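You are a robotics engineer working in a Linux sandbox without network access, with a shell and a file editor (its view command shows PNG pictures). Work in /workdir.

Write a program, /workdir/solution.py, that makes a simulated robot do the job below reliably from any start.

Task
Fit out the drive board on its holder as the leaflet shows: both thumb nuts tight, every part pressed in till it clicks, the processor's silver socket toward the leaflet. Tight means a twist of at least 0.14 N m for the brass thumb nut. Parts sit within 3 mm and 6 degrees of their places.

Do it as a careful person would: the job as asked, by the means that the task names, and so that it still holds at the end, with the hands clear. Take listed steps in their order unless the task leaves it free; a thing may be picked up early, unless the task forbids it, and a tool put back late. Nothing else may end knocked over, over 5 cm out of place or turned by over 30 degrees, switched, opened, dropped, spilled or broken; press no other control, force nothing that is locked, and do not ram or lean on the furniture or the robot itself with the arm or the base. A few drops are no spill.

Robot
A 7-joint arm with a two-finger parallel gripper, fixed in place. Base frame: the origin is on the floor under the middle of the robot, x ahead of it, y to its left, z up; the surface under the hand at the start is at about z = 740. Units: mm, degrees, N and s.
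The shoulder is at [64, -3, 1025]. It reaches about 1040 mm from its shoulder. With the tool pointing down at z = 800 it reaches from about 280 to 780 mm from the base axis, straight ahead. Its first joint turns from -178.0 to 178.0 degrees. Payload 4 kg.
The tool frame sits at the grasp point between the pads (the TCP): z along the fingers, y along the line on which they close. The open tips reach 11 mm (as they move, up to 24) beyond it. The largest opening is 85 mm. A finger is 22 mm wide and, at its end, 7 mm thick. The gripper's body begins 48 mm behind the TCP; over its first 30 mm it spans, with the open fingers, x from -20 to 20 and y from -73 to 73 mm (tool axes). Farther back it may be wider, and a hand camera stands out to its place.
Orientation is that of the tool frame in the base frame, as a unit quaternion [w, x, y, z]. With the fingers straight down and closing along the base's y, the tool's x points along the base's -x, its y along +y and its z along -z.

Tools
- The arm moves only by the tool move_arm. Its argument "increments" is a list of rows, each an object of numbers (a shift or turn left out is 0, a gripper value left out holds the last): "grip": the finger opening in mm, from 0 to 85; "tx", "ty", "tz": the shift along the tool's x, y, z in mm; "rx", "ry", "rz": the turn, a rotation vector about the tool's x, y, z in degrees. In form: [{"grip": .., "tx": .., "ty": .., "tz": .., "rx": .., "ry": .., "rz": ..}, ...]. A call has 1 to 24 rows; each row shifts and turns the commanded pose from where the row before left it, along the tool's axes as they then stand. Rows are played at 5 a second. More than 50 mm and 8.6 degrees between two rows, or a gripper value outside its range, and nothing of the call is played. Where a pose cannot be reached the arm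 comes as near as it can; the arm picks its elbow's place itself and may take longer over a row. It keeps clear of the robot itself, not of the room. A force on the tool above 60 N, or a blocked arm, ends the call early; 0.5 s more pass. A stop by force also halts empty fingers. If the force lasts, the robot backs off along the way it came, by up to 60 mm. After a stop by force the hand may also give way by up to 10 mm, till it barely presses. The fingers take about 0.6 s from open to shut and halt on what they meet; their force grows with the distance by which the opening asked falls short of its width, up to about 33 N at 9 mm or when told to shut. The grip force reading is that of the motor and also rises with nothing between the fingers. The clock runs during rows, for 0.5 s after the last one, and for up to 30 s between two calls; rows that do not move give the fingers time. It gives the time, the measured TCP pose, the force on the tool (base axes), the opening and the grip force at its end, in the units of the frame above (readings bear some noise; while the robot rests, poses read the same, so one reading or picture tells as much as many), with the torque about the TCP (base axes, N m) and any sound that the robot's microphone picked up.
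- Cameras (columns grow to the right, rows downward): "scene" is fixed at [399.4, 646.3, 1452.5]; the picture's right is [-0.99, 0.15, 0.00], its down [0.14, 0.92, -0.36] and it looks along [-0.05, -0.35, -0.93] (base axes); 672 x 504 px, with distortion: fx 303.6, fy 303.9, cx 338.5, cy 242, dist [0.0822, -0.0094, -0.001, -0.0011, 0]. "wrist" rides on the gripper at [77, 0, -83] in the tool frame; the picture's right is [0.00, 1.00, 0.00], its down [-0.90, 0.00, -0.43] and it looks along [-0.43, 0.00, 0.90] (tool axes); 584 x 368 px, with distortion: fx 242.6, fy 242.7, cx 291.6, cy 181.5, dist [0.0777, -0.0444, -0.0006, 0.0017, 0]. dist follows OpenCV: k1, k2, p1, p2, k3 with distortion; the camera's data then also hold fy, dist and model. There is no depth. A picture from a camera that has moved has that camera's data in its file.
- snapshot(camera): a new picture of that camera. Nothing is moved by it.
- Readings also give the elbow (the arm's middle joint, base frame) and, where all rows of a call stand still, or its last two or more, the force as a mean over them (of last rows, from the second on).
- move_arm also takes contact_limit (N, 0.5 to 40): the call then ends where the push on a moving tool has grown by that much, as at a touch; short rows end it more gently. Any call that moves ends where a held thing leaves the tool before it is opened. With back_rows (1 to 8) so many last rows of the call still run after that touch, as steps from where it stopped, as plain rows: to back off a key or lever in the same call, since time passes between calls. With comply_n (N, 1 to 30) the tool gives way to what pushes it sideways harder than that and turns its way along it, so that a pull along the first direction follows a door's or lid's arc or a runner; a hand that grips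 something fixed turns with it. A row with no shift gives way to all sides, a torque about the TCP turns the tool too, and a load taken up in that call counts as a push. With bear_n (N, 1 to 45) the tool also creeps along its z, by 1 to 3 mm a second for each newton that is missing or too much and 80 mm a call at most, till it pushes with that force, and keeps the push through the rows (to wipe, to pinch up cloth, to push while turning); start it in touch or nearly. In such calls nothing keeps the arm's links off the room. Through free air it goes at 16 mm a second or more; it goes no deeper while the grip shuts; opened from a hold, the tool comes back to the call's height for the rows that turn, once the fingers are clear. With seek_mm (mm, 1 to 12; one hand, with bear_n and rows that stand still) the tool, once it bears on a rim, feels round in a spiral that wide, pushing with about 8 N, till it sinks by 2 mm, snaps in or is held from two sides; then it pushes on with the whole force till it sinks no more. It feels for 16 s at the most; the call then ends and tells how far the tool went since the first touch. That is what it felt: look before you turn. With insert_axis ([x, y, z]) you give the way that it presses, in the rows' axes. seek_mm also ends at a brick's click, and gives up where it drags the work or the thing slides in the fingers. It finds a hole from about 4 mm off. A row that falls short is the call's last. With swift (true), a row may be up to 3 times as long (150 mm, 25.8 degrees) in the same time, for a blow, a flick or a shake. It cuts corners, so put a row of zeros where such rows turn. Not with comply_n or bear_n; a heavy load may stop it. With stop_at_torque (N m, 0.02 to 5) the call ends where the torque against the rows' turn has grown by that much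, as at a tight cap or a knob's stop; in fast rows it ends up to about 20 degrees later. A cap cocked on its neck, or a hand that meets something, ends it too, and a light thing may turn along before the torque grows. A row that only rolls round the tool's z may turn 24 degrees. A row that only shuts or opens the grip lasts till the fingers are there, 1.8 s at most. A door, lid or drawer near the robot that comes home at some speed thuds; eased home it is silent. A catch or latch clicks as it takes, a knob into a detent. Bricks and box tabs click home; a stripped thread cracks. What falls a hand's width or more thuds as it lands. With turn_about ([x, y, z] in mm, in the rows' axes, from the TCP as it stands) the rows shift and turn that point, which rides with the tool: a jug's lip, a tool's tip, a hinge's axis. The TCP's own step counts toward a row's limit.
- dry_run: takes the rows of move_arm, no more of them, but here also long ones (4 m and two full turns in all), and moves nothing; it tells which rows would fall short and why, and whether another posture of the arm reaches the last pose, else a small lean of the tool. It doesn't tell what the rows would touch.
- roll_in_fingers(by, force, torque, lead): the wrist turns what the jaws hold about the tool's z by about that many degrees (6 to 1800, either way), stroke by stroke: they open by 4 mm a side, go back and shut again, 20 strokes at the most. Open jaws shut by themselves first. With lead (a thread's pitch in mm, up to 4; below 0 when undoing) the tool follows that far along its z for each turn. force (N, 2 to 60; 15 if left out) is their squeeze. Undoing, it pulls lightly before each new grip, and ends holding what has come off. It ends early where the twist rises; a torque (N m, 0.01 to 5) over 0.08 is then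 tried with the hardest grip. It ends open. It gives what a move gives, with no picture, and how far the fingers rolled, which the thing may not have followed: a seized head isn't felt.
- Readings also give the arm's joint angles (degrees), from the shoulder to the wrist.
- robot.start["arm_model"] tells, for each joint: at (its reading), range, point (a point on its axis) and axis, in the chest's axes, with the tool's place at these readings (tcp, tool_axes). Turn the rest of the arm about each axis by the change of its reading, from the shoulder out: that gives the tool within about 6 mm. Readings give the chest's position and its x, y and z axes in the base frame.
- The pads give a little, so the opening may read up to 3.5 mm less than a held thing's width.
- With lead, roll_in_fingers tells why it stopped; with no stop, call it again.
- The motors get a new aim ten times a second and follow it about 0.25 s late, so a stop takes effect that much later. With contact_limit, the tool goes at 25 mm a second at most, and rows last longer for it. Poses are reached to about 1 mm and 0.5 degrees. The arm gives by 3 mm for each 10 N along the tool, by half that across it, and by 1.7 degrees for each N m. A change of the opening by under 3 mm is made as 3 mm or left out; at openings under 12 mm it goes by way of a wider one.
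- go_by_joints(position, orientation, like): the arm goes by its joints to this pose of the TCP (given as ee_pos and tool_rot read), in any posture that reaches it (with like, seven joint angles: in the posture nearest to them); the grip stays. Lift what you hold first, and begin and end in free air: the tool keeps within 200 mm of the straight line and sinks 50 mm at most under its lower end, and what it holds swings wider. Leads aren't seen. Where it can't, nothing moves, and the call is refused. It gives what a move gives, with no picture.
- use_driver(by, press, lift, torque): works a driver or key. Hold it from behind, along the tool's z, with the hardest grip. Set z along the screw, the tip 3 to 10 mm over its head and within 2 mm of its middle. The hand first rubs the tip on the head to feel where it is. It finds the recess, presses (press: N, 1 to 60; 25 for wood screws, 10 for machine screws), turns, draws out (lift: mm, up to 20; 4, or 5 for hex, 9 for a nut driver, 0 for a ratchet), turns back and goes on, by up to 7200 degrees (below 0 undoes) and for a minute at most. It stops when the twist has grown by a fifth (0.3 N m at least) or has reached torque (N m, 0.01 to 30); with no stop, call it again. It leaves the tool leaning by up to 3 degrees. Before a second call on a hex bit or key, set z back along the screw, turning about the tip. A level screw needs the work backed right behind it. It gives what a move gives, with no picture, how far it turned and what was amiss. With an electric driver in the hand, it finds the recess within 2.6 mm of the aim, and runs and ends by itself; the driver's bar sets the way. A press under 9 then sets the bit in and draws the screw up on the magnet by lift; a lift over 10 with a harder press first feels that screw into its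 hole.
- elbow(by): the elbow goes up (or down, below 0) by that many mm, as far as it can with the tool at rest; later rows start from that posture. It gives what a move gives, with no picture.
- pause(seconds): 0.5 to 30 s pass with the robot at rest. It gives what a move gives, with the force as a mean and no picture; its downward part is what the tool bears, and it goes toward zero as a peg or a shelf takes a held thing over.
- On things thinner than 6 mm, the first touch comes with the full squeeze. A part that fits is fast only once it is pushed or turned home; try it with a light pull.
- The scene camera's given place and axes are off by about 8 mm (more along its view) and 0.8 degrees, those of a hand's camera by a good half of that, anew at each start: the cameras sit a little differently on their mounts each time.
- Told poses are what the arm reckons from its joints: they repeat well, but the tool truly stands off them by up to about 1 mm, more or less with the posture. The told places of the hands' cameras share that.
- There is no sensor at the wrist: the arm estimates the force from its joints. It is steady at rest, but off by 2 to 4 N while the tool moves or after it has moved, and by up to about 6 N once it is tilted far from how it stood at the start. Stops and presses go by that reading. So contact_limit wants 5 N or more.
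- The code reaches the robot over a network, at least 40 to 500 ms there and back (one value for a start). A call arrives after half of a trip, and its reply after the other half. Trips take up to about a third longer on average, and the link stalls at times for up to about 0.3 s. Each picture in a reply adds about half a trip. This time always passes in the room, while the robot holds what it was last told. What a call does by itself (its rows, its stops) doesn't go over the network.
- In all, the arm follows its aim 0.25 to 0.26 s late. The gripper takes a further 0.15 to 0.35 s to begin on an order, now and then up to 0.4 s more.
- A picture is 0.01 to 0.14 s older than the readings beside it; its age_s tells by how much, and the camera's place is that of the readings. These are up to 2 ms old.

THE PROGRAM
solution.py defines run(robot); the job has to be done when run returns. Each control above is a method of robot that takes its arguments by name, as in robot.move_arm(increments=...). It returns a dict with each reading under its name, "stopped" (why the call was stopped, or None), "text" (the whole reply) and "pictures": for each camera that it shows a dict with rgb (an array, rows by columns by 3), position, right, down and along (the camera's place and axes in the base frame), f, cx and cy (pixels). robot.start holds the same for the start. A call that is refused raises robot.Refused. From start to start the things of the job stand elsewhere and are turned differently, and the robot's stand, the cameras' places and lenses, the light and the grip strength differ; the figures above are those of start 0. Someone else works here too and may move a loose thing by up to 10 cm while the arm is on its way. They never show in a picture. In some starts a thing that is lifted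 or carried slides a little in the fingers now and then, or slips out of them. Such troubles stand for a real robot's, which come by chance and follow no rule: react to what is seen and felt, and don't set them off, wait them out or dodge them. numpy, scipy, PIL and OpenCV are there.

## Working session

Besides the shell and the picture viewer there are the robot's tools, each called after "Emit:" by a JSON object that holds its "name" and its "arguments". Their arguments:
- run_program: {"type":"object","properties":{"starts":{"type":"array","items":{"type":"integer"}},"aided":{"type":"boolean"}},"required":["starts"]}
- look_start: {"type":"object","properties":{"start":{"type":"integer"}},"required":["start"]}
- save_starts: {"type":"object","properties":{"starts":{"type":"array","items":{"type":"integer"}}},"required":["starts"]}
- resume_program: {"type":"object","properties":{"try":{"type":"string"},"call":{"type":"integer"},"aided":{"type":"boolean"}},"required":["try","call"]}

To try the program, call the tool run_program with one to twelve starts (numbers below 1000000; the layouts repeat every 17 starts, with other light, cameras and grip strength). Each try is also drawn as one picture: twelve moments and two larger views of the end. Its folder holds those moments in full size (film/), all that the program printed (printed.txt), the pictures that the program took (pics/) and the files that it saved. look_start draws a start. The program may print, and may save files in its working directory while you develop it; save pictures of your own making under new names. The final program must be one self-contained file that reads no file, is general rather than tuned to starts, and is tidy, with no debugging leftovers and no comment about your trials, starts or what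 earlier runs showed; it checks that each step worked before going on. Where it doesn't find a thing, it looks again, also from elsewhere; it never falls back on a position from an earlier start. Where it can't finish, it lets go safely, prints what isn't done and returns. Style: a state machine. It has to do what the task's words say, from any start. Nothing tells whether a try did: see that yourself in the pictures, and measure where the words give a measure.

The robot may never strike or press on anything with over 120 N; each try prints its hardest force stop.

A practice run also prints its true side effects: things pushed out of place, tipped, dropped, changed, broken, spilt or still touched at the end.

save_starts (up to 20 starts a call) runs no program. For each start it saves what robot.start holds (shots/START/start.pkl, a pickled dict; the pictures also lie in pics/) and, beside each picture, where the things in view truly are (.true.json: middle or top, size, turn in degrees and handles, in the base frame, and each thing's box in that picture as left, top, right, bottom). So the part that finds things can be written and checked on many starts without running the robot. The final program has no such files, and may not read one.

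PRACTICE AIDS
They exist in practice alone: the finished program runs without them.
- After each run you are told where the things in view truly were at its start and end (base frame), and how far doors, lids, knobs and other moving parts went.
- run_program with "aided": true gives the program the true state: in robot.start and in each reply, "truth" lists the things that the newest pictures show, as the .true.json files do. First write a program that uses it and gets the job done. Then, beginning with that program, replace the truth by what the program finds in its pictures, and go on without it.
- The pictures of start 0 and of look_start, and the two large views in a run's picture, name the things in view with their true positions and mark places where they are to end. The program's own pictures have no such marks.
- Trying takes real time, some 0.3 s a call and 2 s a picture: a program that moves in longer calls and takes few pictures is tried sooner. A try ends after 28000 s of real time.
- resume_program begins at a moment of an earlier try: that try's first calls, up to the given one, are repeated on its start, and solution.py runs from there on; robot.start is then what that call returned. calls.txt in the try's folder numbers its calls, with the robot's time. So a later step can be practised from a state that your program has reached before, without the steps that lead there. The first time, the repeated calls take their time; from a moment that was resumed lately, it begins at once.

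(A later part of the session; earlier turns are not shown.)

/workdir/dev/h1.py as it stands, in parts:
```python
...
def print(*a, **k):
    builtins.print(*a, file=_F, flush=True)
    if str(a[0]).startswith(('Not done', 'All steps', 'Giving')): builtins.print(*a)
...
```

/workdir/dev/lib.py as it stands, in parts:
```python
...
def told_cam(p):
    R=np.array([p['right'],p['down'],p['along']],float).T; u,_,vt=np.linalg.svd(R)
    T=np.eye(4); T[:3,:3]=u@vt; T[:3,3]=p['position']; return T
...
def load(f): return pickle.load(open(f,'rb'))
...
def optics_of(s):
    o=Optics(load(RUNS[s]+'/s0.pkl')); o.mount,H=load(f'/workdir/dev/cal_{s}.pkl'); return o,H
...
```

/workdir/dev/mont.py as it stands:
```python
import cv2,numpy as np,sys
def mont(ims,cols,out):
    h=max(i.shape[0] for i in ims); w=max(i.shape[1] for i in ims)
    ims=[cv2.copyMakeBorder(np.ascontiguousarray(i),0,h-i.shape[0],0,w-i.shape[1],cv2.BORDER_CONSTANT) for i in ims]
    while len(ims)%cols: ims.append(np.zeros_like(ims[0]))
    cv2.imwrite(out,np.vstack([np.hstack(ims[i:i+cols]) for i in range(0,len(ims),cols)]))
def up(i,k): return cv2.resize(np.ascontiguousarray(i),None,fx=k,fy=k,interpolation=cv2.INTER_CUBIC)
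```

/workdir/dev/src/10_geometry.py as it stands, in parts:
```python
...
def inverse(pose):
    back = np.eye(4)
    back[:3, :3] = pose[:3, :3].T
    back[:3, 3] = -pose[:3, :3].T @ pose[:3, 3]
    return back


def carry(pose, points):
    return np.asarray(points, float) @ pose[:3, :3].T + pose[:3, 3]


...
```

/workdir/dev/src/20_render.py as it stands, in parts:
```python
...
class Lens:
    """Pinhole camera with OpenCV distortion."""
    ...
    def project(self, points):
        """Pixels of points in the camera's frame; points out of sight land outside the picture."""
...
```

```bash
cd /workdir/dev; cat src/65_locate.py src/66_recognise.py src/70_room.py
```

```text
# ---------------------------------------------------------------------------
# Measuring the holder, the camera and the board
# ---------------------------------------------------------------------------

def holder_marks(view, pose, search, with_posts=True):
    sight = view.sight()
    marks = [outline_marks(view.image.mean(2), view.lens, sight.eye @ pose, HOLDER_SIZE, (0, HOLDER_THICKNESS), search)]
    for at, stud in POSTS.items():
        anchor = np.array([*at, POST_TOP])
        if with_posts and view.shows(carry(pose, anchor), 10):
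            marks.append(landmark(sight._replace(eye=sight.eye @ pose), Shape(post(at, stud)), np.eye(4), anchor))
    marks = joined(marks)
    return chosen(marks, clear_of_hand(marks.pixels) & (carry(sight.eye @ pose, marks.points)[:, 2] > 50))


def calibrate(views, holder):
    """Fits the camera's mount to views of the holder from all round.

    Returns the holder's pose and the median error in pixels."""
    optics = views[0].optics
    scatter = np.r_[5, 5, 6, 0.6, 0.6, 0.6, 20, 20, 0.7, 5, np.tile([0.25, 0.25, 0.25, 0.05, 0.05, 0.05], len(views))]

    def apply(unknowns):
        """Sets the mount; returns the holder's pose, and that pose as each view sees it."""
        values = unknowns * scatter
        optics.mount = shift(values[:3]) @ TOLD_MOUNT @ turn(values[3:6])
        pose = shift(values[6:9]) @ holder @ turn(Z, values[9])
        return pose, [view.hand @ inverse(view.hand @ nudge(own)) @ pose for view, own in zip(views, values[10:].reshape(-1, 6))]

    def errors(unknowns):
        return np.hstack([mark_errors(found, view.lens, inverse(view.camera) @ pose)
                          for view, pose, found in zip(views, apply(unknowns)[1], marks)])

    unknowns = np.zeros(len(scatter))
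    for search in (16, 8, 3, 2.5):
        marks = [holder_marks(view, pose, search, search < 5) for view, pose in zip(views, apply(unknowns)[1])]
        unknowns = robust_fit(errors, unknowns, search / 2)
    error = float(np.median(np.abs(errors(unknowns))))
    return apply(unknowns)[0], error


def robust_fit(errors, unknowns, tolerance, steps=3):
    """Least squares that discounts errors beyond the tolerance. The unknowns are expected within about 1 of zero."""
    for _ in range(steps):
        now = errors(unknowns)
        slopes = np.array([errors(unknowns + 0.01 * axis) - now for axis in np.eye(len(unknowns))]).T / 0.01
        step = np.zeros(len(unknowns))
        for _ in range(6):
            weighted = slopes.T / (1 + ((now + slopes @ step) / tolerance) ** 2)
            step = -np.linalg.solve(weighted @ slopes + np.eye(len(step)), weighted @ now + unknowns)
        unknowns = unknowns + step
    return unknowns


def locate_board(view, guess, scatter, extras=None, searches=(3, 2.5), hidden=None):
    """The board's pose, and the share of the marks that agree with it.

    extras: solids that stand on the sockets; hidden: pixels that show something in front of the board."""
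    sight, feature = view.sight(), -3 * greenness(view.image)
    scatter = np.asarray(scatter, float)
    unknowns = np.zeros(6)
    for search in searches:
        eye = sight.eye @ guess @ nudge(unknowns * scatter)
        marks = [outline_marks(feature, view.lens, eye, BOARD_SIZE, (-BOARD_THICKNESS, 0), search, False)]
        for at, solids in SOCKETS.items():
            anchor = np.array([*at, 6.0])
            if search == searches[-1] and view.shows(carry(view.camera @ eye, anchor), 8):
                shape = Shape(shifted(solids, *at, 0) + (extras or {}).get(at, []))
                marks.append(landmark(sight._replace(eye=eye), shape, np.eye(4), anchor))
        marks = joined(marks)
        marks = chosen(marks, clear_of_hand(marks.pixels) & (carry(eye, marks.points)[:, 2] > 40))

        def errors(unknowns):
            return mark_errors(marks, view.lens, sight.eye @ guess @ nudge(unknowns * scatter))

        unknowns = robust_fit(errors, unknowns, search / 2.5)
    return guess @ nudge(unknowns * scatter), float((np.abs(errors(unknowns)) < 1.5).sum() / (len(marks.points) + 5))


def right_way_round(view, board):
    """Of the two poses that suit the board's outline, the one that has its black sockets where the picture has them."""
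    spots = np.array([(x + dx, y + dy, 8) for (x, y), solids in SOCKETS.items() if solids[0][0] == "black"
                      for dx, dy in itertools.product((-3, 3), (-6, 0, 6))], float)

    def green(pose):
        pixels = view.pixels(carry(pose, spots)).astype(np.float32)[None]
        return np.clip(cv2.remap(greenness(view.image), pixels, None, cv2.INTER_LINEAR), 0, 0.1).mean()

    return min(board, board @ turn(Z, 180), key=green)


# ---------------------------------------------------------------------------
# Recognising a part on the table
# ---------------------------------------------------------------------------

FLAT = np.eye(6)[[0, 1, 5]]
Match = namedtuple("Match", "flaw kind pose")


def freedom_on_table(kind, pose):
    return FLAT[:2] if kind.turns == 0 and abs(pose[2, 2]) > 0.99 else FLAT


def surroundings(sight, shape, spot, radius, fine):
    cube = np.array(list(itertools.product((-radius, radius), (-radius, radius), (0, 20))))
    return Patch(sight, shape, shift(spot), 3, fine, cube)


def polish(views, bodies, kind, pose):
    """Fits a part that rests on the table to the views."""
    patches = [Patch(view.sight(bodies), kind.shape, pose, 11) for view in views]
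    patches = [patch for patch in patches if patch.usable]
    return refine(patches, pose, freedom_on_table(kind, pose), (4, 3, 2.5, 2, 1.5, 1.5))[0] if patches else pose


def judge(views, bodies, spot, entries):
    """Matches for (kind, pose) entries, the best first.

    The flaw is the share of the thing's colours left unexplained, plus the share of its detail outside the outline."""
    flaws, away = np.zeros(len(entries)), shift(spot + 2000 * X)
    for view in views:
        patches = [surroundings(view.sight(bodies), kind.shape, spot, 27, 3) for kind, _ in entries]
        first = patches[0]
        if not first.usable:
            return []
        first.compare(away, 0)
        covered = first.window.cut(view.silhouette([(kind.shape, pose) for kind, pose in entries]))
        busy = first.window.cut(view.busy) & first.open
        background = fill_in(first.image, first.open & ~grown(busy, 1.5), 2.5)
        _, labels = cv2.connectedComponents((covered | busy).astype(np.uint8))
        region = grown(np.isin(labels, labels[covered]), 2.5)
        grey = first.image.mean(2)
        detail = np.clip(abs(cv2.GaussianBlur(grey, (0, 0), 0.7) - cv2.GaussianBlur(grey, (0, 0), 1.8)) - 0.012, 0, 0.03)
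        detail *= region & ~grown(~first.open, 2)

        def misfit(patch, pose):
            patch.background = background
            patch.compare(pose)
            return np.log1p(patch.errors[region.ravel()]).sum()

        bare = misfit(first, away) + 1
        for index, (patch, (_, pose)) in enumerate(zip(patches, entries)):
            flaws[index] += misfit(patch, pose) / bare + detail[~grown(patch.cover > 0.3, 3)].sum() / (detail.sum() + 0.1)
    return sorted((Match(flaw / len(views), *entry) for flaw, entry in zip(flaws, entries)), key=lambda match: match.flaw)


def likely_poses(view, bodies, kind, spot, rests, count):
    """The poses of a part of that kind, lying near the spot on one of these sides, that suit the picture best."""
    sight = view.sight(bodies)
    soft = sight._replace(image=cv2.GaussianBlur(sight.image, (0, 0), 1.4), blur=np.hypot(sight.blur, 1.4))
    patch = surroundings(soft, kind.shape, spot, norm(kind.shape.high - kind.shape.low) / 2 + 3, 2)
    if not patch.usable:
        return []
    patch.background = fill_in(patch.window.cut(sight.image), ~grown(patch.window.cut(view.busy), 2), 4)
    found = []
    for rest in rests:
        span = 360 if abs(rest[2, 2]) < 0.99 else 360 // kind.turns if kind.turns else 1
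        trials = []
        for yaw in range(0, span, 30):
            pose = shift(spot) @ turn(Z, yaw) @ rest
            pose, _ = refine([patch], pose, freedom_on_table(kind, pose), (None,) * 4)
            trials.append((patch.compare(pose), pose))
        distinct = []
        for _, pose in sorted(trials, key=lambda trial: trial[0]):
            if len(distinct) < count and all(norm(difference(pose, other)[3:]) > 25 for other in distinct):
                distinct.append(pose)
        found += [(kind, polish([view], bodies, kind, pose)) for pose in distinct]
    return found


def recognise(view, bodies, spot, kind, rivals):
    """The best match for what lies at a spot: a part of that kind on any side, or a rival on its usual side."""
    entries = (likely_poses(view, bodies, kind, spot, kind.rests[:1], 3) + likely_poses(view, bodies, kind, spot, kind.rests[1:], 1)
               + [entry for rival in rivals for entry in likely_poses(view, bodies, rival, spot, rival.rests[:1], 1)])
    matches = judge([view], bodies, spot, entries) if entries else []

    def doubt(match):
        usual = match.kind.slant(match.pose) < 5 or match.pose[2, :3] @ match.kind.rests[0][2, :3] > 0.99
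        return match.flaw * (1 if usual else 1.15)

    return min(matches, key=doubt, default=None)


# ---------------------------------------------------------------------------
# Where the hand can go
# ---------------------------------------------------------------------------

TIGHT, LOOSE, WIDE = 1, 4, 14
SPREAD = 9.0


def spread_for(width):
    """The opening with which the fingers go round a part."""
    return width + SPREAD


class Room:
    """The heights of everything on the table, widened by several margins."""

    def __init__(self, kinematics, ground, heights):
        self.kinematics, self.ground = kinematics, ground
        self.maps = {margin: cv2.dilate(heights, np.ones((2 * margin + 1,) * 2)) for margin in (TIGHT, LOOSE, WIDE)}
        self.maps[WIDE] = np.maximum(self.maps[WIDE], TABLE + PART_HEIGHT)

    def gap(self, pose, points, margin):
        """The least height of these points of the hand over what stands below them."""
        points = carry(pose, points)
        return float((points[:, 2] - self.maps[margin][tuple(self.ground.cells(points).T)]).min())

    def strain(self, tool, width):
        """How awkward it is to take or leave a part with the tool in this pose; infinite where it can't be done."""
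        if abs(tool[2, 1]) > 0.15 or not -64 < lean_of(tool) < 46:
            return np.inf
        leeway = min(self.kinematics.leeway(tool), self.kinematics.leeway(raised(tool, max(10, TABLE + 90 - tool[2, 3]))))
        points = hand_points(width, spread_for(width))
        if leeway < 0 or self.gap(tool, points, TIGHT) < 0:
            return np.inf
        return np.clip(-0.4 * self.gap(tool, points, LOOSE), 0, 5) + max(0, 20 - leeway) / 5

    def clears(self, pose, opening):
        return self.kinematics.leeway(pose) > 0 and self.gap(pose, hand_points(opening, opening), WIDE) > 4

    def lookout(self, spot, distance, opening, mount, like=None, swing=0):
        """A pose from which the camera has a spot in the free part of its picture.

        It is turned like the given pose if that can be, and otherwise looks as nearly from above as may be."""
        outward = bearing(spot - self.kinematics.shoulder) + swing
        options = [(70 * scale + abs(slant) + abs(turned) / 20, scale, downward(np.zeros(3), outward + turned, slant - 9), 0.3)
                   for scale in (1, 1.15, 1.35, 1.7) for slant in (0, -11, 11, -21, -31) for turned in range(-135, 136, 45)]
        if like is not None:
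            options += [(scale - rise, scale, placed(like, np.zeros(3)), rise)
                        for scale in (1, 1.1, 1.25, 1.45) for rise in (0.25, 0.15, 0.08)]
        for _, scale, facing, rise in sorted(options, key=lambda option: option[0]):
            pose = shift(spot - carry(facing @ mount, unit([0, -rise, 1]) * distance * scale)) @ facing
            if self.clears(pose, opening):
                return pose
        raise Interrupted("there is no room to look at a place")

    def route(self, start, end, points):
        """Poses from start to end: straight up, across by the joints over everything, and straight down."""
        sweep = self.kinematics.sweep(start, end)
        shares = np.linspace(0, 1, len(sweep))
        best = np.inf, None
        for inward in (0, 50, 110):
            path = [self.kinematics.drawn_in(placed(pose, (*pose[:2, 3], start[2, 3] + share * (end[2, 3] - start[2, 3]))),
                                             inward * np.sin(np.pi * share)) for pose, share in zip(sweep, shares)]
            checked = [a @ nudge(difference(a, b) * share) for a, b in zip(path, path[1:]) for share in np.arange(4) / 4]
            lifts = [(pose[2, 3], 10 - self.gap(pose, points, WIDE)) for pose in checked + [end]]
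            level = max([height + lift for height, lift in lifts if lift > 0], default=TABLE)
            if level < best[0] - 25:
                best = level, [self.kinematics.drawn_in(raised(pose, max(0, level - pose[2, 3]))) for pose in path]
            if level < TABLE + 130:
                break
        path = best[1]
        return path[:1] * (2 if path[0][2, 3] > start[2, 3] + 2 else 0) + path[1:] + path[-1:] + [end]

    def free_spots(self, start, end):
        """Bare places within easy reach, those most on the way from start to end first."""
        bare = cv2.distanceTransform((self.maps[TIGHT][::4, ::4] <= TABLE).astype(np.uint8), cv2.DIST_L2, 3) * 4
        spots = [(self.ground.spot(4 * row, 4 * column), bare[row, column])
                 for row, column in np.argwhere(bare[::5, ::5] > 28) * 5]
        spots = [(apart(spot, start) + apart(spot, end) / 2 - 4 * min(free, 55), spot) for spot, free in spots
                 if 400 < apart(spot, self.kinematics.shoulder) < 700]
        picked = []
        for _, spot in sorted(spots, key=lambda entry: entry[0]):
            if all(apart(spot, other) > 45 for other in picked):
                picked.append(spot)
                yield spot


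# ---------------------------------------------------------------------------
# Planning a part's next move
# ---------------------------------------------------------------------------

# A part is taken in one pose and left in another: in its seat, or on the table where it is easier to take again.
Move = namedtuple("Move", "cost grasp part goal to_seat")


def cheapest(options):
    return min(options, key=lambda option: option[0], default=(np.inf, None))


def pinches(shape, across, along, ups, cost):
    """Grasps that close and point along these axes of a part, and spare the table under it with each of ups upward.

    The less of the part's faces lies between the pads, the more a grasp costs."""
    extent = shape.corners @ across
    touched = shape.corners[(extent > extent.max() - 0.3) | (extent < extent.min() + 0.3)]
    faces = lattice(*zip(touched.min(0), touched.max(0)), 2)
    tool = shift(faces.mean(0) + across * ((extent.min() + extent.max()) / 2 - faces.mean(0) @ across))
    tool[:3, :3] = np.c_[np.cross(across, along), across, along]
    x, _, z = carry(inverse(tool), faces).T
    floors = [(shape.corners @ up).min() + min(1.8, np.ptp(shape.corners @ up) / 9) for up in ups]
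    for offset, lift in itertools.product(np.arange(-9, 9.1, 1.5), (0, 5)):
        corners = carry(tool, [(offset - PAD, 0, 0), (offset + PAD, 0, 0)])
        depth = min(10, *[((corners @ up).min() - floor - lift) / -(up @ along) for up, floor in zip(ups, floors)])
        overlap = np.mean((abs(x - offset) < PAD) & (z < depth))
        if overlap > 0.12:
            yield Grasp(tool @ shift(offset, 0, depth - tip_reach(np.ptp(extent))), round(np.ptp(extent), 1),
                        cost + 14 * (1 - np.sqrt(overlap)) + abs(offset) / 8 + lift / 5)


def level_axes(pose):
    """The part's axes that lie about level, made quite level, with how much closing along each counts against a plan."""
    up = pose[2, :3]
    return [(side * unit(axis - up * (axis @ up)), cost) for axis, cost in ((X, 0), (Y, 0), (Z, 8)) for side in (1, -1)
            if abs(axis @ up) < 0.3]


def shifting_grasps(kind, pose):
    """(grasp, rest) pairs that carry a part as it lies. One that is hemmed in may have to be taken askew."""
    up, rest = pose[2, :3], kind.resting(pose)
    axes = level_axes(pose)
    axes += [(carry(turn(up, angle), axes[0][0]), 14 + abs(wrap(4 * angle)) / 30) for angle in range(0, 360, 15) if angle % 90]
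    for (across, cost), lean in itertools.product(axes, (0, -10, 10, -20, 20, -30, 30, -40, 40)):
        for grasp in pinches(kind.shape, across, carry(turn(across, -lean), -up), [up], cost + abs(lean) / 4):
            yield grasp, rest


def tipping_grasps(kind, pose):
    """(grasp, rest) pairs that tip a part about the closing axis onto a side from which it is nearer to being fitted."""
    up = pose[2, :3]
    rests = {tuple(np.round((rest @ twin)[2, :3], 2) + 0): kind.resting(rest @ twin)
             for rest in kind.rests for twin in kind.twins if kind.slant(rest) < kind.slant(pose) - 30}
    for rest, (across, cost) in itertools.product(rests.values(), level_axes(pose)):
        angle = np.degrees(np.arctan2(np.cross(up, rest[2, :3]) @ across, up @ rest[2, :3]))
        if abs(rest[2, :3] @ across) < 0.05 and abs(angle) < 108:
            camera_low = min(44, abs(angle) / 2)
            lean = camera_low if angle < 0 else camera_low - angle
            grasps = pinches(kind.shape, across, carry(turn(across, -lean), -up), [up, rest[2, :3]], cost + kind.slant(rest) / 5)
            yield from [(grasp, rest) for grasp in sorted(grasps, key=lambda grasp: grasp.cost)[:1]]


class Planner:
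    """Finds the move that brings a part nearest to its seat."""

    def __init__(self, room, kind, seat, board):
        self.room, self.kind, self.seat, self.fits = room, kind, seat, []
        for grasp in kind.grasps:
            cost, goal = cheapest((room.strain(raised(seat @ twin @ grasp.tool, 3.5), grasp.width)
                                   + (seat @ twin @ grasp.tool)[:3, 0] @ (seat - board)[:3, 3] / 25, seat @ twin)
                                  for twin in kind.twins)
            if cost < np.inf:
                self.fits.append((grasp._replace(cost=grasp.cost + cost), goal))

    def taking(self, pose, grasp):
        """The cost of a grasp, and the one of the part's equivalent poses that it is best taken in."""
        twins = [pose @ twin for twin in self.kind.twins if self.kind.turns or abs(pose[2, 2]) > 0.99] or [pose]
        return cheapest((grasp.cost + self.room.strain(twin @ grasp.tool, grasp.width), twin) for twin in twins)

    def next_move(self, pose):
        move = cheapest(Move(cost, grasp, part, goal, True) for grasp, goal in self.fits
                        for cost, part in [self.taking(pose, grasp)])
        if move[0] == np.inf and self.kind is not BOARDS:
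            picks = self.picks(pose, tipping_grasps) or self.picks(pose, shifting_grasps)
            move = cheapest(move for pick in picks for move in self.by_the_table(*pick))
        return move if move[0] < np.inf else None

    def picks(self, pose, ways):
        """The few best of these ways to take the part."""
        picks = {}
        for grasp, rest in sorted(ways(self.kind, pose), key=lambda way: way[0].cost):
            key = tuple(np.round(grasp.tool[:3, :3].ravel(), 2) + 0)
            if key not in picks and len(picks) < 5:
                cost, part = self.taking(pose, grasp)
                if cost < np.inf:
                    picks[key] = cost, grasp, part, rest
        return list(picks.values())

    def by_the_table(self, cost, grasp, part, rest):
        """Moves that leave the part on a bare spot, in a pose from which the move after it can be made."""
        following = [then for then, _ in (self.fits if self.kind.slant(rest) < 10 else tipping_grasps(self.kind, rest))]
        moves, joints = [], self.room.kinematics.joints
        for spot in self.room.free_spots(part[:3, 3], self.seat[:3, 3]):
            goals = [shift(spot) @ turn(Z, yaw) @ rest for yaw in range(0, 360, 12)]
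            goals = [(self.room.strain(goal @ grasp.tool, grasp.width), goal) for goal in goals]
            total, goal = cheapest((strain + norm(joints(goal @ grasp.tool) - joints(part @ grasp.tool)) / 40
                                    + cheapest(self.taking(goal, then) for then in following)[0], goal)
                                   for strain, goal in goals if strain < np.inf)
            if total < np.inf:
                moves.append(Move(cost + total + len(moves) / 2, grasp, part, goal, False))
            if len(moves) == 4:
                break
        return moves
```

```bash
cd /workdir/dev; cat src/20_render.py src/30_fit.py; cat lib.py
```

```text
# ---------------------------------------------------------------------------
# Pictures, and shapes drawn into them
# ---------------------------------------------------------------------------

class Lens:
    """Pinhole camera with OpenCV distortion."""

    def __init__(self, picture):
        self.focal = np.array([picture["f"], picture.get("fy", picture["f"])], float)
        self.centre = np.array([picture["cx"], picture["cy"]], float) - 0.5
        self.dist = np.array(picture.get("dist", np.zeros(5)), float)
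        self.height, self.width = picture["rgb"].shape[:2]

    def project(self, points):
        """Pixels of points in the camera's frame; points out of sight land outside the picture."""
        flat = points[..., :2] / np.maximum(points[..., 2:], 1.0)
        x, y = flat[..., 0], flat[..., 1]
        k1, k2, p1, p2, k3 = self.dist
        r2 = np.minimum(x * x + y * y, 2.2)
        radial = 1 + r2 * (k1 + r2 * (k2 + r2 * k3))
        cross = 2 * np.clip(x * y, -2, 2)
        u = x * radial + p1 * cross + p2 * (r2 + 2 * np.minimum(x * x, 2.2))
        v = y * radial + p2 * cross + p1 * (r2 + 2 * np.minimum(y * y, 2.2))
        return np.stack([u, v], -1) * self.focal + self.centre

    def rays(self, pixels):
        matrix = np.array([[self.focal[0], 0, self.centre[0]], [0, self.focal[1], self.centre[1]], [0, 0, 1]])
        flat = cv2.undistortPoints(np.asarray(pixels, float).reshape(-1, 1, 2), matrix, self.dist).reshape(-1, 2)
        return np.c_[flat, np.ones(len(flat))]


def box(material, x, y, z):
    """A solid between the given limits; one number stands for a width about zero."""
    (x0, x1), (y0, y1) = [(-a / 2, a / 2) if np.isscalar(a) else sorted(a) for a in (x, y)]
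    return material, np.array([[x0, y0], [x1, y0], [x1, y1], [x0, y1]], float), z


def disc(material, diameter, z, at=(0, 0), sides=16, phase=0.0):
    angles = np.radians(phase) + np.arange(sides) * 2 * np.pi / sides
    return material, np.c_[np.cos(angles), np.sin(angles)] * diameter / 2 + at, z


def shifted(solids, x, y, z):
    return [(material, outline + (x, y), (low + z, high + z)) for material, outline, (low, high) in solids]


class Shape:
    """Upright convex prisms. Faces of one material that look the same way share a paint, unless they gleam."""

    def __init__(self, solids):
        self.solids, self.faces, self.paints, self.first, self.materials = solids, [], [], [], []
        corners, planes, owners, normals, known = [], [], [], [], {}
        for index, (material, outline, (low, high)) in enumerate(solids):
            base, n = len(corners), len(outline)
            self.first.append(base)
            corners += [(x, y, z) for z in (low, high) for x, y in outline]
            faces = [(range(n), -Z, -low, "under"), (range(n, 2 * n), Z, high, "top")]
            for i in range(n):
                j = (i + 1) % n
                normal = unit([outline[j][1] - outline[i][1], outline[i][0] - outline[j][0], 0])
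                sector = int(np.floor(bearing(normal) / 45 + 0.51)) % 8
                faces.append(((i, j, j + n, i + n), normal, normal[:2] @ outline[i], sector))
            for ring, normal, offset, side in faces if high - low > 0.1 else faces[:2]:
                key = (index if material == "gleam" else material, side)
                if key not in known:
                    known[key] = len(self.materials)
                    self.materials.append(material)
                    normals.append(normal)
                self.faces.append(base + np.array(ring))
                self.paints.append(known[key])
                owners.append(index)
                planes.append([*normal, offset])
        self.corners, self.planes, self.owner, self.normals = map(np.array, (corners, planes, owners, normals))
        self.low, self.high = self.corners.min(0), self.corners.max(0)
        self.middle = (self.low + self.high) / 2


def drawing_order(bodies):
    """The faces of (shape, pose in the camera's frame) pairs that face the camera, the farthest first."""
    corners, planes, owners, firsts, faces, paints = [], [], [], [], [], []
    n_corners = n_solids = n_paints = 0
    for shape, pose in bodies:
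        normals = shape.planes[:, :3] @ pose[:3, :3].T
        corners.append(carry(pose, shape.corners))
        planes.append(np.c_[normals, shape.planes[:, 3] + normals @ pose[:3, 3]])
        owners.append(shape.owner + n_solids)
        firsts += [n_corners + first for first in shape.first]
        faces += [n_corners + ring for ring in shape.faces]
        paints += [1 + n_paints + paint for paint in shape.paints]
        n_corners += len(shape.corners)
        n_solids += len(shape.first)
        n_paints += len(shape.materials)
    corners, planes, owners = np.vstack(corners), np.vstack(planes), np.hstack(owners)
    facing = planes[:, 3] < 0
    gaps = np.minimum.reduceat(planes[:, :3] @ corners.T, firsts, axis=1) - planes[:, 3:]
    starts = np.searchsorted(owners, np.arange(n_solids))
    ahead = np.maximum.reduceat(np.where(facing[:, None], gaps, -1e6), starts, axis=0)
    behind = np.maximum.reduceat(np.where(facing[:, None], -1e6, gaps), starts, axis=0)
    before = np.maximum(ahead, behind.T)
    hides = (before > before.T) & (before.T < -1e-3)
    waiting, order = np.ones(n_solids, bool), []
    while waiting.any():
        debts = np.where(waiting, hides[waiting].sum(0), n_solids)
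        ready = np.flatnonzero(debts == 0) if debts.min() == 0 else [debts.argmin()]
        order += list(ready)
        waiting[ready] = False
    shown = np.flatnonzero(facing)
    shown = shown[np.argsort(np.argsort(order)[owners[shown]], kind="stable")]
    return [(faces[i], paints[i]) for i in shown], n_paints + 1


class Window:
    """A rectangle of a picture that shapes are drawn into."""

    def __init__(self, lens, pixels, margin, blur, fine=4):
        size = [lens.width, lens.height]
        self.low = np.clip(np.floor(pixels.min(0) - margin), 0, size).astype(int)
        self.high = np.clip(np.ceil(pixels.max(0) + margin), 0, size).astype(int)
        self.width, self.height = self.high - self.low
        self.lens, self.blur, self.fine = lens, blur, fine
        rows, columns = np.arange(self.height * fine) // fine, np.arange(self.width * fine) // fine
        self.index = (rows[:, None] * self.width + columns).ravel()

    def cut(self, image):
        return image[self.low[1]:self.high[1], self.low[0]:self.high[0]]

    def labels(self, bodies, order):
        pixels = self.lens.project(np.vstack([carry(pose, shape.corners) for shape, pose in bodies]))
        pixels = np.round(np.clip((pixels - self.low + 0.5) * self.fine - 0.5, -2e4, 2e4) * 16).astype(np.int32)
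        canvas = np.zeros((self.height * self.fine, self.width * self.fine), np.uint8)
        for ring, paint in order:
            cv2.fillConvexPoly(canvas, pixels[ring], paint, cv2.LINE_8, 4)
        return canvas

    def coverage(self, bodies, order, n_paints):
        """For each pixel, the share that each paint takes of it; paint 0 is the background."""
        counts = np.bincount(self.index * n_paints + self.labels(bodies, order).ravel(),
                             minlength=self.height * self.width * n_paints)
        shares = counts.astype(np.float32).reshape(self.height, self.width, n_paints) / self.fine ** 2
        return cv2.GaussianBlur(shares, (0, 0), self.blur)

    def painted(self, bodies, order, colours, background):
        table = np.zeros((len(colours) + 1, 4), np.float32)
        table[0, 3], table[1:, :3] = 1, colours
        image = cv2.resize(table.take(self.labels(bodies, order), axis=0), (self.width, self.height),
                           interpolation=cv2.INTER_AREA)
        image = cv2.GaussianBlur(image, (0, 0), self.blur)
        return image[..., :3] + image[..., 3:] * background


def fill_in(image, known, reach):
    """The image with its unknown pixels continued smoothly from the known ones around them."""
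    weight = known.astype(np.float32)
    stack = np.dstack([image * weight[..., None], weight])
    spread = cv2.GaussianBlur(stack, (0, 0), reach) + 0.01 * cv2.GaussianBlur(stack, (0, 0), 3 * reach)
    spread += 1e-5 * (stack.mean((0, 1)) + 1e-4)
    return spread[..., :-1] / spread[..., -1:]


def grown(mask, pixels):
    return cv2.distanceTransform((~mask).astype(np.uint8), cv2.DIST_L2, 3) <= pixels


# ---------------------------------------------------------------------------
# Fitting a shape's pose to pictures
# ---------------------------------------------------------------------------

# Colour against the table's; least shade of a flank and of a face that looks up; greatest shade; how far the hue may stray.
MATERIALS = {
    "brass": ((0.80, 0.56, 0.14), 0.1, 0.5, 2.2, 0.15),
    "gleam": ((0.95, 0.73, 0.27), 0.2, 0.55, 1.9, 0.4),
    "gold": ((0.80, 0.72, 0.52), 0.4, 0.7, 1.7, 0.15),
    "pin": ((0.90, 0.76, 0.43), 0.2, 0.55, 1.8, 0.15),
    "solder": ((1.2, 1.1, 1.15), 0.2, 0.6, 1.7, 0.25),
    "steel": ((1.0, 1.0, 1.0), 0.15, 0.4, 1.9, 0.06),
    "black": ((0.25, 0.25, 0.24), 0.1, 0.1, 1.7, 0.04),
    "rubber": ((0.25, 0.25, 0.25), 0.1, 0.1, 3.5, 0.05),
    "grey": ((0.74, 0.74, 0.75), 0.25, 0.75, 1.4, 0.04),
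    "stone": ((0.7, 0.7, 0.71), 0.25, 0.7, 1.3, 0.04),
    "white": ((1.0, 1.0, 0.97), 0.25, 0.65, 1.7, 0.05),
    "red": ((0.88, 0.25, 0.23), 0.2, 0.6, 1.4, 0.14),
    "purple": ((0.54, 0.30, 0.78), 0.2, 0.6, 1.4, 0.12),
    "blue": ((0.42, 0.50, 0.75), 0.3, 0.6, 1.4, 0.14),
    "orange": ((1.14, 0.63, 0.36), 0.3, 0.7, 1.4, 0.15),
    "yellow": ((1.2, 1.0, 0.38), 0.3, 0.7, 1.3, 0.17),
    "green": ((0.42, 0.80, 0.49), 0.25, 0.7, 1.4, 0.1),
    "board": ((0.12, 0.42, 0.2), 0.3, 0.3, 2.0, 0.2),
}
MISFIT = 0.2
FREE_ROWS = 192

# A picture with the pose of some frame in the camera's frame, and the known bodies (in that frame) that it shows.
Sight = namedtuple("Sight", "image lens eye blur bodies")


class Patch:
    """The part of a sight round a shape, to be compared with drawings of that shape."""

    def __init__(self, sight, shape, pose, margin, fine=4, focus=None):
        self.sight, self.shape = sight, shape
        points = shape.corners if focus is None else focus
        self.window = Window(sight.lens, sight.lens.project(carry(sight.eye @ pose, points)), margin, sight.blur, fine)
        self.usable = min(self.window.width, self.window.height) > margin + 3
        self.image = self.window.cut(sight.image)
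        self.others = [(other, sight.eye @ where) for other, where in sight.bodies]
        names = shape.materials + [name for other, _ in sight.bodies for name in other.materials]
        self.hue = np.array([MATERIALS[name][0] for name in names])
        self.dimmest, self.dimmest_up, self.brightest, self.stray = np.array([MATERIALS[name][1:] for name in names]).T
        self.upness = np.hstack([np.zeros(len(shape.materials))] + [other.normals @ where[2, :3] for other, where in sight.bodies])
        self.background = None

    def bodies(self, pose):
        return [(self.shape, self.sight.eye @ pose)] + self.others

    def compare(self, pose, gap=None):
        """Draws the shape in the colours that suit the picture best and returns the misfit.

        With gap, the background is taken anew from the pixels that far from the shape."""
        self.order, n_paints = drawing_order(self.bodies(pose))
        shares = self.window.coverage(self.bodies(pose), self.order, n_paints)
        self.cover = shares[..., 1:1 + len(self.shape.materials)].sum(2)
        self.open = shares[..., 0] > 0.97
        if gap is not None:
            clear = ~grown(self.cover > 0.5, gap + self.sight.blur) & self.open
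            self.background = fill_in(self.image, clear, 1.0 + 0.4 * gap)
        wanted = (self.image - shares[..., :1] * self.background).reshape(-1, 3)
        mix = shares[..., 1:].reshape(len(wanted), -1)
        colours = np.linalg.solve(mix.T @ mix + 0.5 * np.eye(n_paints - 1), mix.T @ wanted + 0.4 * self.hue)
        self.upness[:len(self.shape.materials)] = self.shape.normals @ pose[2, :3]
        shade = np.clip((colours * self.hue).sum(1) / (self.hue ** 2).sum(1),
                        np.interp(self.upness, (0.2, 1), (0, 1)) * (self.dimmest_up - self.dimmest) + self.dimmest, self.brightest)
        stray = colours - shade[:, None] * self.hue
        allowed = np.minimum(1, self.stray / (np.linalg.norm(stray, axis=1) + 1e-6))
        self.colours = shade[:, None] * self.hue + allowed[:, None] * stray
        self.residual = wanted - mix @ self.colours
        self.errors = (self.residual ** 2).sum(1) / MISFIT ** 2
        return float(np.log1p(self.errors).sum())

    def equations(self, pose, neighbours):
        """Normal equations for a step from the last compared pose toward pairs of neighbouring poses."""
        def drawn(where):
            return self.window.painted(self.bodies(where), self.order, self.colours, self.background)
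        slopes = np.stack([(drawn(ahead) - drawn(behind)).reshape(-1, 3) / 2 for ahead, behind in neighbours], -1)
        weighted = (slopes / (1 + self.errors[:, None, None])).reshape(-1, len(neighbours)) / MISFIT ** 2
        return weighted.T @ slopes.reshape(-1, len(neighbours)), weighted.T @ self.residual.ravel()


def moved_about(pose, centre, six):
    return shift(centre) @ nudge(six) @ shift(-centre) @ pose


def refine(patches, pose, freedom, gaps, stiffness=0.0):
    """Gauss-Newton steps along the rows of freedom (shift and turn), one for each background gap.

    Returns the pose and how firmly the pictures hold it along those rows."""
    shape = patches[0].shape
    distance = np.mean([norm(carry(patch.sight.eye @ pose, shape.middle)) for patch in patches])
    pixel = distance / patches[0].sight.lens.focal[0]
    arm = np.radians(norm(shape.high - shape.low) / 3)
    freedom = np.asarray(freedom, float)
    probes = 0.4 * pixel / np.hypot(np.linalg.norm(freedom[:, :3], axis=1), arm * np.linalg.norm(freedom[:, 3:], axis=1))
    springs = np.broadcast_to(stiffness, len(freedom)) * probes ** 2
    gone = np.zeros(len(freedom))
    for index, gap in enumerate(gaps):
        centre = carry(pose, shape.middle)
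        neighbours = [(moved_about(pose, centre, row), moved_about(pose, centre, -row))
                      for row in freedom * probes[:, None]]
        firmness, pull = np.diag(springs + 0.05), -springs * gone
        for patch in patches:
            patch.compare(pose, gap)
            matrix, vector = patch.equations(pose, neighbours)
            firmness, pull = firmness + matrix, pull + vector
        step = np.linalg.solve(firmness, pull) * (1.5 if index < len(gaps) - 2 else 1.0)
        step *= min(1, 5 / (np.abs(step).max() + 1e-9))
        gone += step
        pose = moved_about(pose, centre, (step * probes) @ freedom)
    return pose, firmness / np.outer(probes, probes)


# Points of a body, the pixels they show at, and for each a direction (over its scatter) in which that pixel counts.
Marks = namedtuple("Marks", "points pixels weights")


def joined(many):
    return Marks(*[np.vstack([np.empty((0, width))] + [marks[i] for marks in many]) for i, width in enumerate((3, 2, 2))])


def mark_errors(marks, lens, pose):
    return ((lens.project(carry(pose, marks.points)) - marks.pixels) * marks.weights).sum(1)


def landmark(sight, shape, pose, anchor):
    """Where a small shape shows in the picture, as marks on its anchor."""
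    patch = Patch(sight, shape, pose, 9)
    if not patch.usable:
        return joined([])
    found, firmness = refine([patch], pose, np.c_[sight.eye[:2, :3], np.zeros((2, 3))], (3, 2.5, 2, 1.5, 1.5))
    point = carry(sight.eye @ found, anchor)
    values, vectors = np.linalg.eigh(firmness * (point[2] / sight.lens.focal[0]) ** 2)
    return Marks(np.array([anchor] * 2), np.array([sight.lens.project(point)] * 2), (vectors / np.sqrt(0.01 + 1 / values)).T)


def edge_marks(feature, lens, pose, start, end, outward, search, count, scatter=0.4):
    """Marks along a straight edge, where the feature image rises most on the way outward."""
    points = np.linspace(start, end, count)
    pixels, onward, beyond = [lens.project(carry(pose, points + step)) for step in (0, unit(np.subtract(end, start)), outward)]
    along = (onward - pixels) / (np.linalg.norm(onward - pixels, axis=1, keepdims=True) + 1e-9)
    across = along[:, ::-1] * [1, -1]
    across *= np.sign(((beyond - pixels) * across).sum(1, keepdims=True))
    offsets = np.arange(-search - 2, search + 2.01, 0.5)
    grid = (pixels[:, None, None] + offsets[None, :, None, None] * across[:, None, None]
            + np.arange(-1.5, 1.6)[None, None, :, None] * along[:, None, None]).astype(np.float32)
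    samples = cv2.remap(feature, grid.reshape(count, -1, 2), None, cv2.INTER_CUBIC).reshape(count, -1, 4).mean(2)
    rises = np.array([np.convolve(row, [1, 2, 2, 0, -2, -2, -1], "valid") for row in samples]) / 5
    best = rises[:, 1:-1].argmax(1) + 1
    before, peak, after = [rises[np.arange(count), best + i] for i in (-1, 0, 1)]
    found = offsets[3 + best] + 0.25 * (before - after) / np.minimum(before - 2 * peak + after, -1e-6)
    inside = ((grid > 1) & (grid < [lens.width - 2, lens.height - 2])).all((1, 2, 3))
    good = inside & (peak > 0.08) & (peak >= np.maximum(before, after))
    return Marks(points[good], (pixels + found[:, None] * across)[good], across[good] / scatter)


def outline_marks(feature, lens, pose, size, heights, search, both_rims=True):
    """Marks along the silhouette of a flat rectangular plate."""
    eye = inverse(pose)[:3, 3]
    found = []
    for outward, along in ((X, Y), (-X, Y), (Y, X), (-Y, X)):
        reach, length = abs(outward[:2] @ size) / 2, abs(along[:2] @ size) / 2 - 4
        flank_shows = outward @ eye > reach
        middle = outward * reach + Z * heights[0 if flank_shows and both_rims else 1]
        found.append(edge_marks(feature, lens, pose, middle - along * length, middle + along * length, outward,
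                                search, int(length / 3), 1.2 if flank_shows else 0.5))
    return joined(found)


def clear_of_hand(pixels):
    """Whether these pixels of the wrist camera lie beyond the fingers and the gripper's body."""
    return (pixels[..., 1] < FREE_ROWS) & (pixels[..., 1] > 0)


def chosen(marks, keep):
    return Marks(*[column[keep] for column in marks])


import glob,pickle,os,sys,time,json
for _f in sorted(glob.glob('/workdir/dev/src/*.py')): exec(compile(open(_f).read(),_f,'exec'))
from scipy.optimize import least_squares
from mont import mont,up
np.set_printoptions(suppress=True,precision=2,linewidth=170)
def told_cam(p):
    R=np.array([p['right'],p['down'],p['along']],float).T; u,_,vt=np.linalg.svd(R)
    T=np.eye(4); T[:3,:3]=u@vt; T[:3,3]=p['position']; return T
def told_tool(p):
    q=p['tool_rot']; T=np.eye(4); T[:3,:3]=Rotation.from_quat([*q[1:],q[0]]).as_matrix(); T[:3,3]=p['ee_pos']; return T
NOM=shift(76.8,0,-83.3)@turn(Y,-25.5)@turn(Z,90)
def norm_img(rgb):
    im=rgb.astype(np.float32); s=im[:200:3,::3].reshape(-1,3)
    l=s.mean(1); sat=(s.max(1)-s.min(1))/(l+1)
    ok=(l>0.6*np.percentile(l,95))&(sat<0.3)
    return im/np.median(s[ok],0)
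def show(patch,k=5):
    h,w=patch.image.shape[:2]
    model=patch.image-patch.residual.reshape(h,w,3)
    im=np.hstack([patch.image,model,0.7+patch.residual.reshape(h,w,3)*1.5])
    return up(np.clip(im*170,0,255).astype(np.uint8)[:,:,::-1],k)
MOUNT0=shift(3.29,2.99,-5.88)@NOM@turn([-0.13,-0.18,0.17])
def lens_of(p,d=(-0.29,-0.79,-1.08)):
    l=Lens(p); l.focal=l.focal+d[0]; l.centre=l.centre+d[1:3]; return l
def cam0(p): return told_cam(p)@inverse(NOM)@MOUNT0
def load(f): return pickle.load(open(f,'rb'))
def ortho(im,lens,pose,xr,yr,z,k):
    xs=np.arange(xr[0],xr[1],1/k); ys=np.arange(yr[1],yr[0],-1/k); gx,gy=np.meshgrid(xs,ys)
    u=lens.project(carry(pose,np.dstack([gx,gy,gx*0+z]))).astype(np.float32)
    o=cv2.remap(im,u,None,cv2.INTER_CUBIC); o[u[...,1]>215]=0; return o
def fit_shape(make,q,views,pose0,free=None,iters=12,step=0.25,margin=9,per_view=0.25,out=None,posefn=None,npose=0,gap0=3):
    """make(q)->Shape; views: sights; pose = posefn(q) or pose0. Each view may shift by per_view mm (sigma)."""
    q=np.array(q,float); free=list(range(len(q))) if free is None else free
    PF=posefn or (lambda q:pose0)
    off=np.zeros((len(views),2)); q0=q.copy()
    def pv(k,q,o): return shift(views[k].eye[:2,:3].T@o)@PF(q)
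    for it in range(iters):
        sh=make(q); n=len(free); N=n+2*len(views); A=np.zeros((N,N)); b=np.zeros(N); cost=0; pts=[]
        var=[]
        for i in free:
            d=np.zeros(len(q)); d[i]=step; var.append([(make(q+s*d),q+s*d) for s in (1,-1)])
        for k,v in enumerate(views):
            pt=Patch(v,sh,pv(k,q,off[k]),margin)
            if not pt.usable: continue
            cost+=pt.compare(pv(k,q,off[k]),gap0 if it<iters/2 else 1.5); pts.append(pt)
            def dr(s,pose): return pt.window.painted([(s,v.eye@pose)]+pt.others,pt.order,pt.colours,pt.background).reshape(-1,3)
            S=[(dr(a[0],pv(k,a[1],off[k]))-dr(c[0],pv(k,c[1],off[k])))/(2*step) for a,c in var]
            S+=[(dr(sh,pv(k,q,off[k]+e))-dr(sh,pv(k,q,off[k]-e)))/0.5 for e in np.eye(2)*0.25]
            S=np.stack(S,-1); W=(S/(1+pt.errors[:,None,None])).reshape(-1,n+2)/MISFIT**2
            idx=list(range(n))+[n+2*k,n+2*k+1]
            A[np.ix_(idx,idx)]+=W.T@S.reshape(-1,n+2); b[idx]+=W.T@pt.residual.ravel()
        A[n:,n:]+=np.eye(N-n)/per_view**2; b[n:]-=off.ravel()/per_view**2
        A[:n,:n]+=np.eye(n)*2; b[:n]-=0.3*(q-q0)[free]
        d=np.linalg.solve(A,b)*1.3; d=np.clip(d,-0.8,0.8); q[free]+=d[:n]; off+=d[n:].reshape(-1,2)
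    print('cost',round(cost),'q',q.round(2),'off',np.abs(off).mean().round(2))
    return q,pts
RUNS={s:glob.glob(f'/workdir/runs/02[345]_start{s}')[0] for s in range(17)}
def views_of(s,pre,optics=None):
    P=[load(f) for f in sorted(glob.glob(f'{RUNS[s]}/{pre}[0-9]*.pkl'))]; o=optics or Optics(P[0]); V=[View(p,o) for p in P]
    for v,p in zip(V,P): v.p=p
    return V
def bgr(im,k=170): return np.clip(im*k,0,255).astype(np.uint8)[:,:,::-1]

def optics_of(s):
    o=Optics(load(RUNS[s]+'/s0.pkl')); o.mount,H=load(f'/workdir/dev/cal_{s}.pkl'); return o,H
KINDS={'nut':NUTS,'processor':PROCESSORS,'red':RED_DRIVER,'purple':PURPLE_DRIVER,'white':WHITE_DRIVER,'relay':RELAYS,'buzzer':BUZZERS,'fuse':FUSES,'terminal':TERMINALS,'knob':KNOBS}
def kind_of(name): return next((k for n,k in KINDS.items() if n in name),None)
```

View /workdir/start0/pics/000_scene.png

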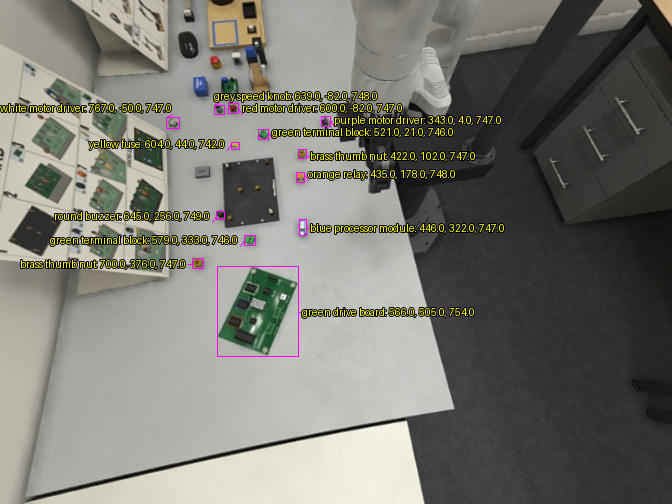

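```bash
cd /workdir; ls shots | head -30; ls runs | tail -12; python3 - <<'E'
import json,glob,numpy as np
for s in range(17):
    f=glob.glob(f'shots/{s}/pics/*scene*.true.json')
    if not f: continue
    T=json.load(open(f[0]))
    if isinstance(T,dict): T=T.get('things',T)
    if s==0: print(T[0]); print([ (t['name']) for t in T])
E
```

```text
0
1
10
1000
1001
11
12
13
14
15
16
17
18
2
3
34
4
5
6
7
8
9
029_start2
030_start2
031_start2
031_start4
032_start2
033_start2
034_start2
035_start2
036_start4
037_start2
037_start4
037_start7
{'name': 'green drive board', 'centre': [566.0, 505.0, 754.0], 'size': [170.0, 120.0, 28.0], 'yaw': -119.0, 'tilt': 0, 'foot_top_z': [740.0, 768.0], 'box': [217, 266, 298, 356]}
['green drive board', 'brass thumb nut', 'brass thumb nut', 'blue processor module', 'red motor driver', 'purple motor driver', 'white motor driver', 'orange relay', 'round buzzer', 'yellow fuse', 'green terminal block', 'green terminal block', 'grey speed knob']
```

```bash
cd /workdir/dev; cat w4.py; cat > t1.py <<'E'
from lib import *
ims=[]
for s in range(17):
    p=load(f'/workdir/shots/{s}/start.pkl')['pictures']['scene']
    o,H=optics_of(s)
    L=Lens(p); C=told_cam(p)
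    # ortho view at table level: x 250..950, y holder-700..holder-200
    xs=np.arange(950,250,-2.0); ys=np.arange(H[1,3]-640,H[1,3]-200,2.0); gx,gy=np.meshgrid(xs,ys)
    u=L.project(carry(inverse(C),np.dstack([gx,gy,gx*0+740]))).astype(np.float32)
    im=cv2.remap(p['rgb'][:,:,::-1].copy(),u,None,cv2.INTER_CUBIC)
    for d in (300,350,400): cv2.line(im,(0,(640-d)//2),(12,(640-d)//2),(0,0,255),1)
    cv2.putText(im,f'{s} {H[0,3]:.0f},{H[1,3]:.0f}',(3,212),0,0.45,(0,0,255),1)
    ims.append(im)
ims.append(ims[0]*0)
cv2.imwrite('a.png',np.vstack([np.hstack(ims[i:i+3]) for i in range(0,18,3)]))
E
export OMP_NUM_THREADS=1; python3 t1.py
```

```text
from lib import *
T=load('targets.pkl')
s=int(sys.argv[1]); o,H=optics_of(s); g=Ground(); TT=[t for t in T if t[0]==s]; b=raised(TT[0][5],1.6); C=views_of(s,'c',o)
for v in views_of(s,'s',o)+views_of(s,'h',o)[:4]: g.add(v,[(HOLDER,H)])
g.wipe(HOLDER,H,4); g.wipe(BOARD,b,6)
for v in C: g.add(v,[(HOLDER,H),(BOARD,b)])
h=g.heights([(HOLDER,H),(BOARD,raised(H,19.6))],H)-740
im=np.hstack([bgr(g.colours)[100:900,250:1250],cv2.applyColorMap(np.clip(h*2.5,0,255).astype(np.uint8),cv2.COLORMAP_JET)[100:900,250:1250]])
cv2.imwrite('a.png',cv2.resize(im,None,fx=0.8,fy=0.8,interpolation=cv2.INTER_AREA))Traceback (most recent call last):
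  File "/workdir/dev/t1.py", line 15, in <module>
    cv2.imwrite('a.png',np.vstack([np.hstack(ims[i:i+3]) for i in range(0,18,3)]))
                                   ~~~~~~~~~^^^^^^^^^^^^
    return _nx.concatenate(arrs, 1, dtype=dtype, casting=casting)
           ~~~~~~~~~~~~~~~^^^^^^^^^^^^^^^^^^^^^^^^^^^^^^^^^^^^^^^
ValueError: all the input array dimensions except for the concatenation axis must match exactly, but along dimension 0, the array at index 0 has size 221 and the array at index 1 has size 220
```

View /workdir/dev/a.png

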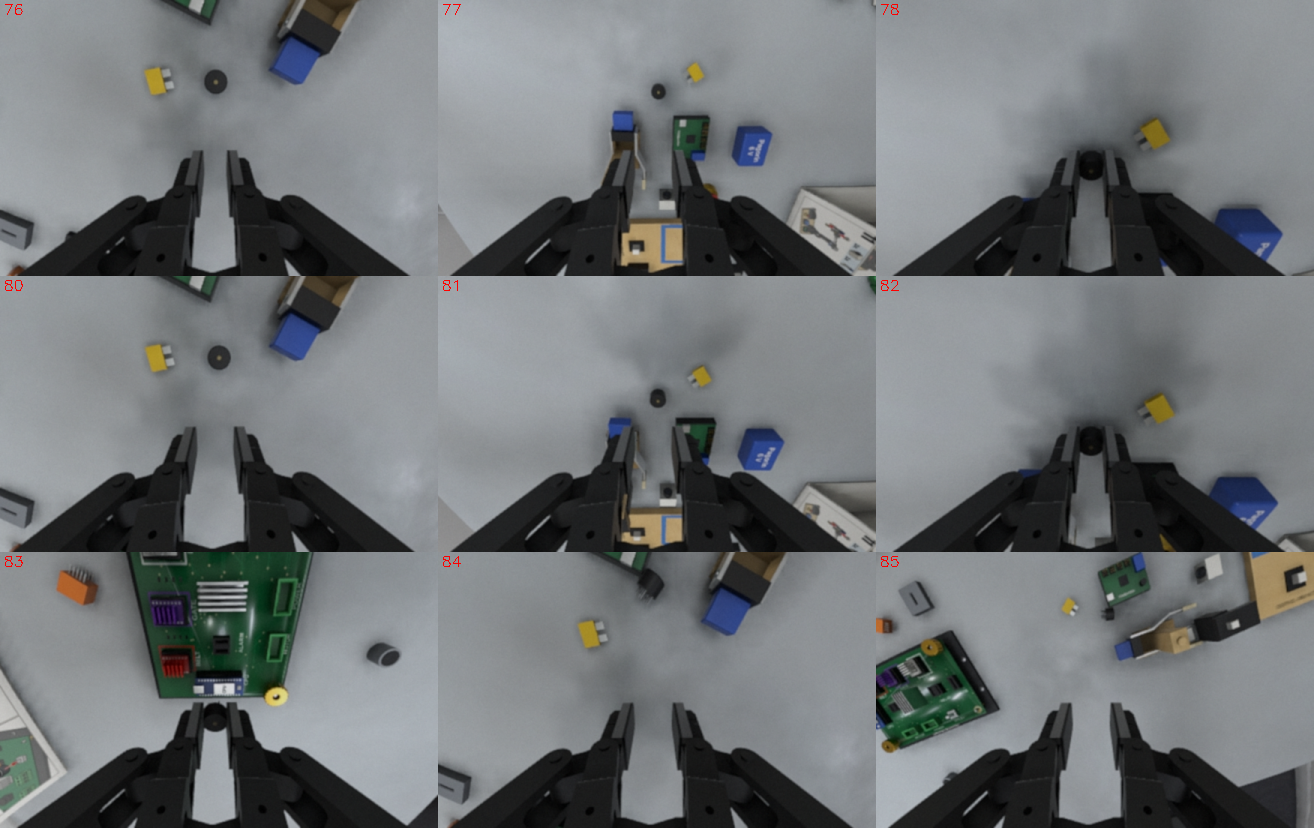

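```bash
cd /workdir/dev; sed -i 's/ys=np.arange(H\[1,3\]-640,H\[1,3\]-200,2.0)/ys=H[1,3]+np.arange(-640,-200,2.0)/' t1.py; export OMP_NUM_THREADS=1; python3 t1.py
```

```text
(no output)
```

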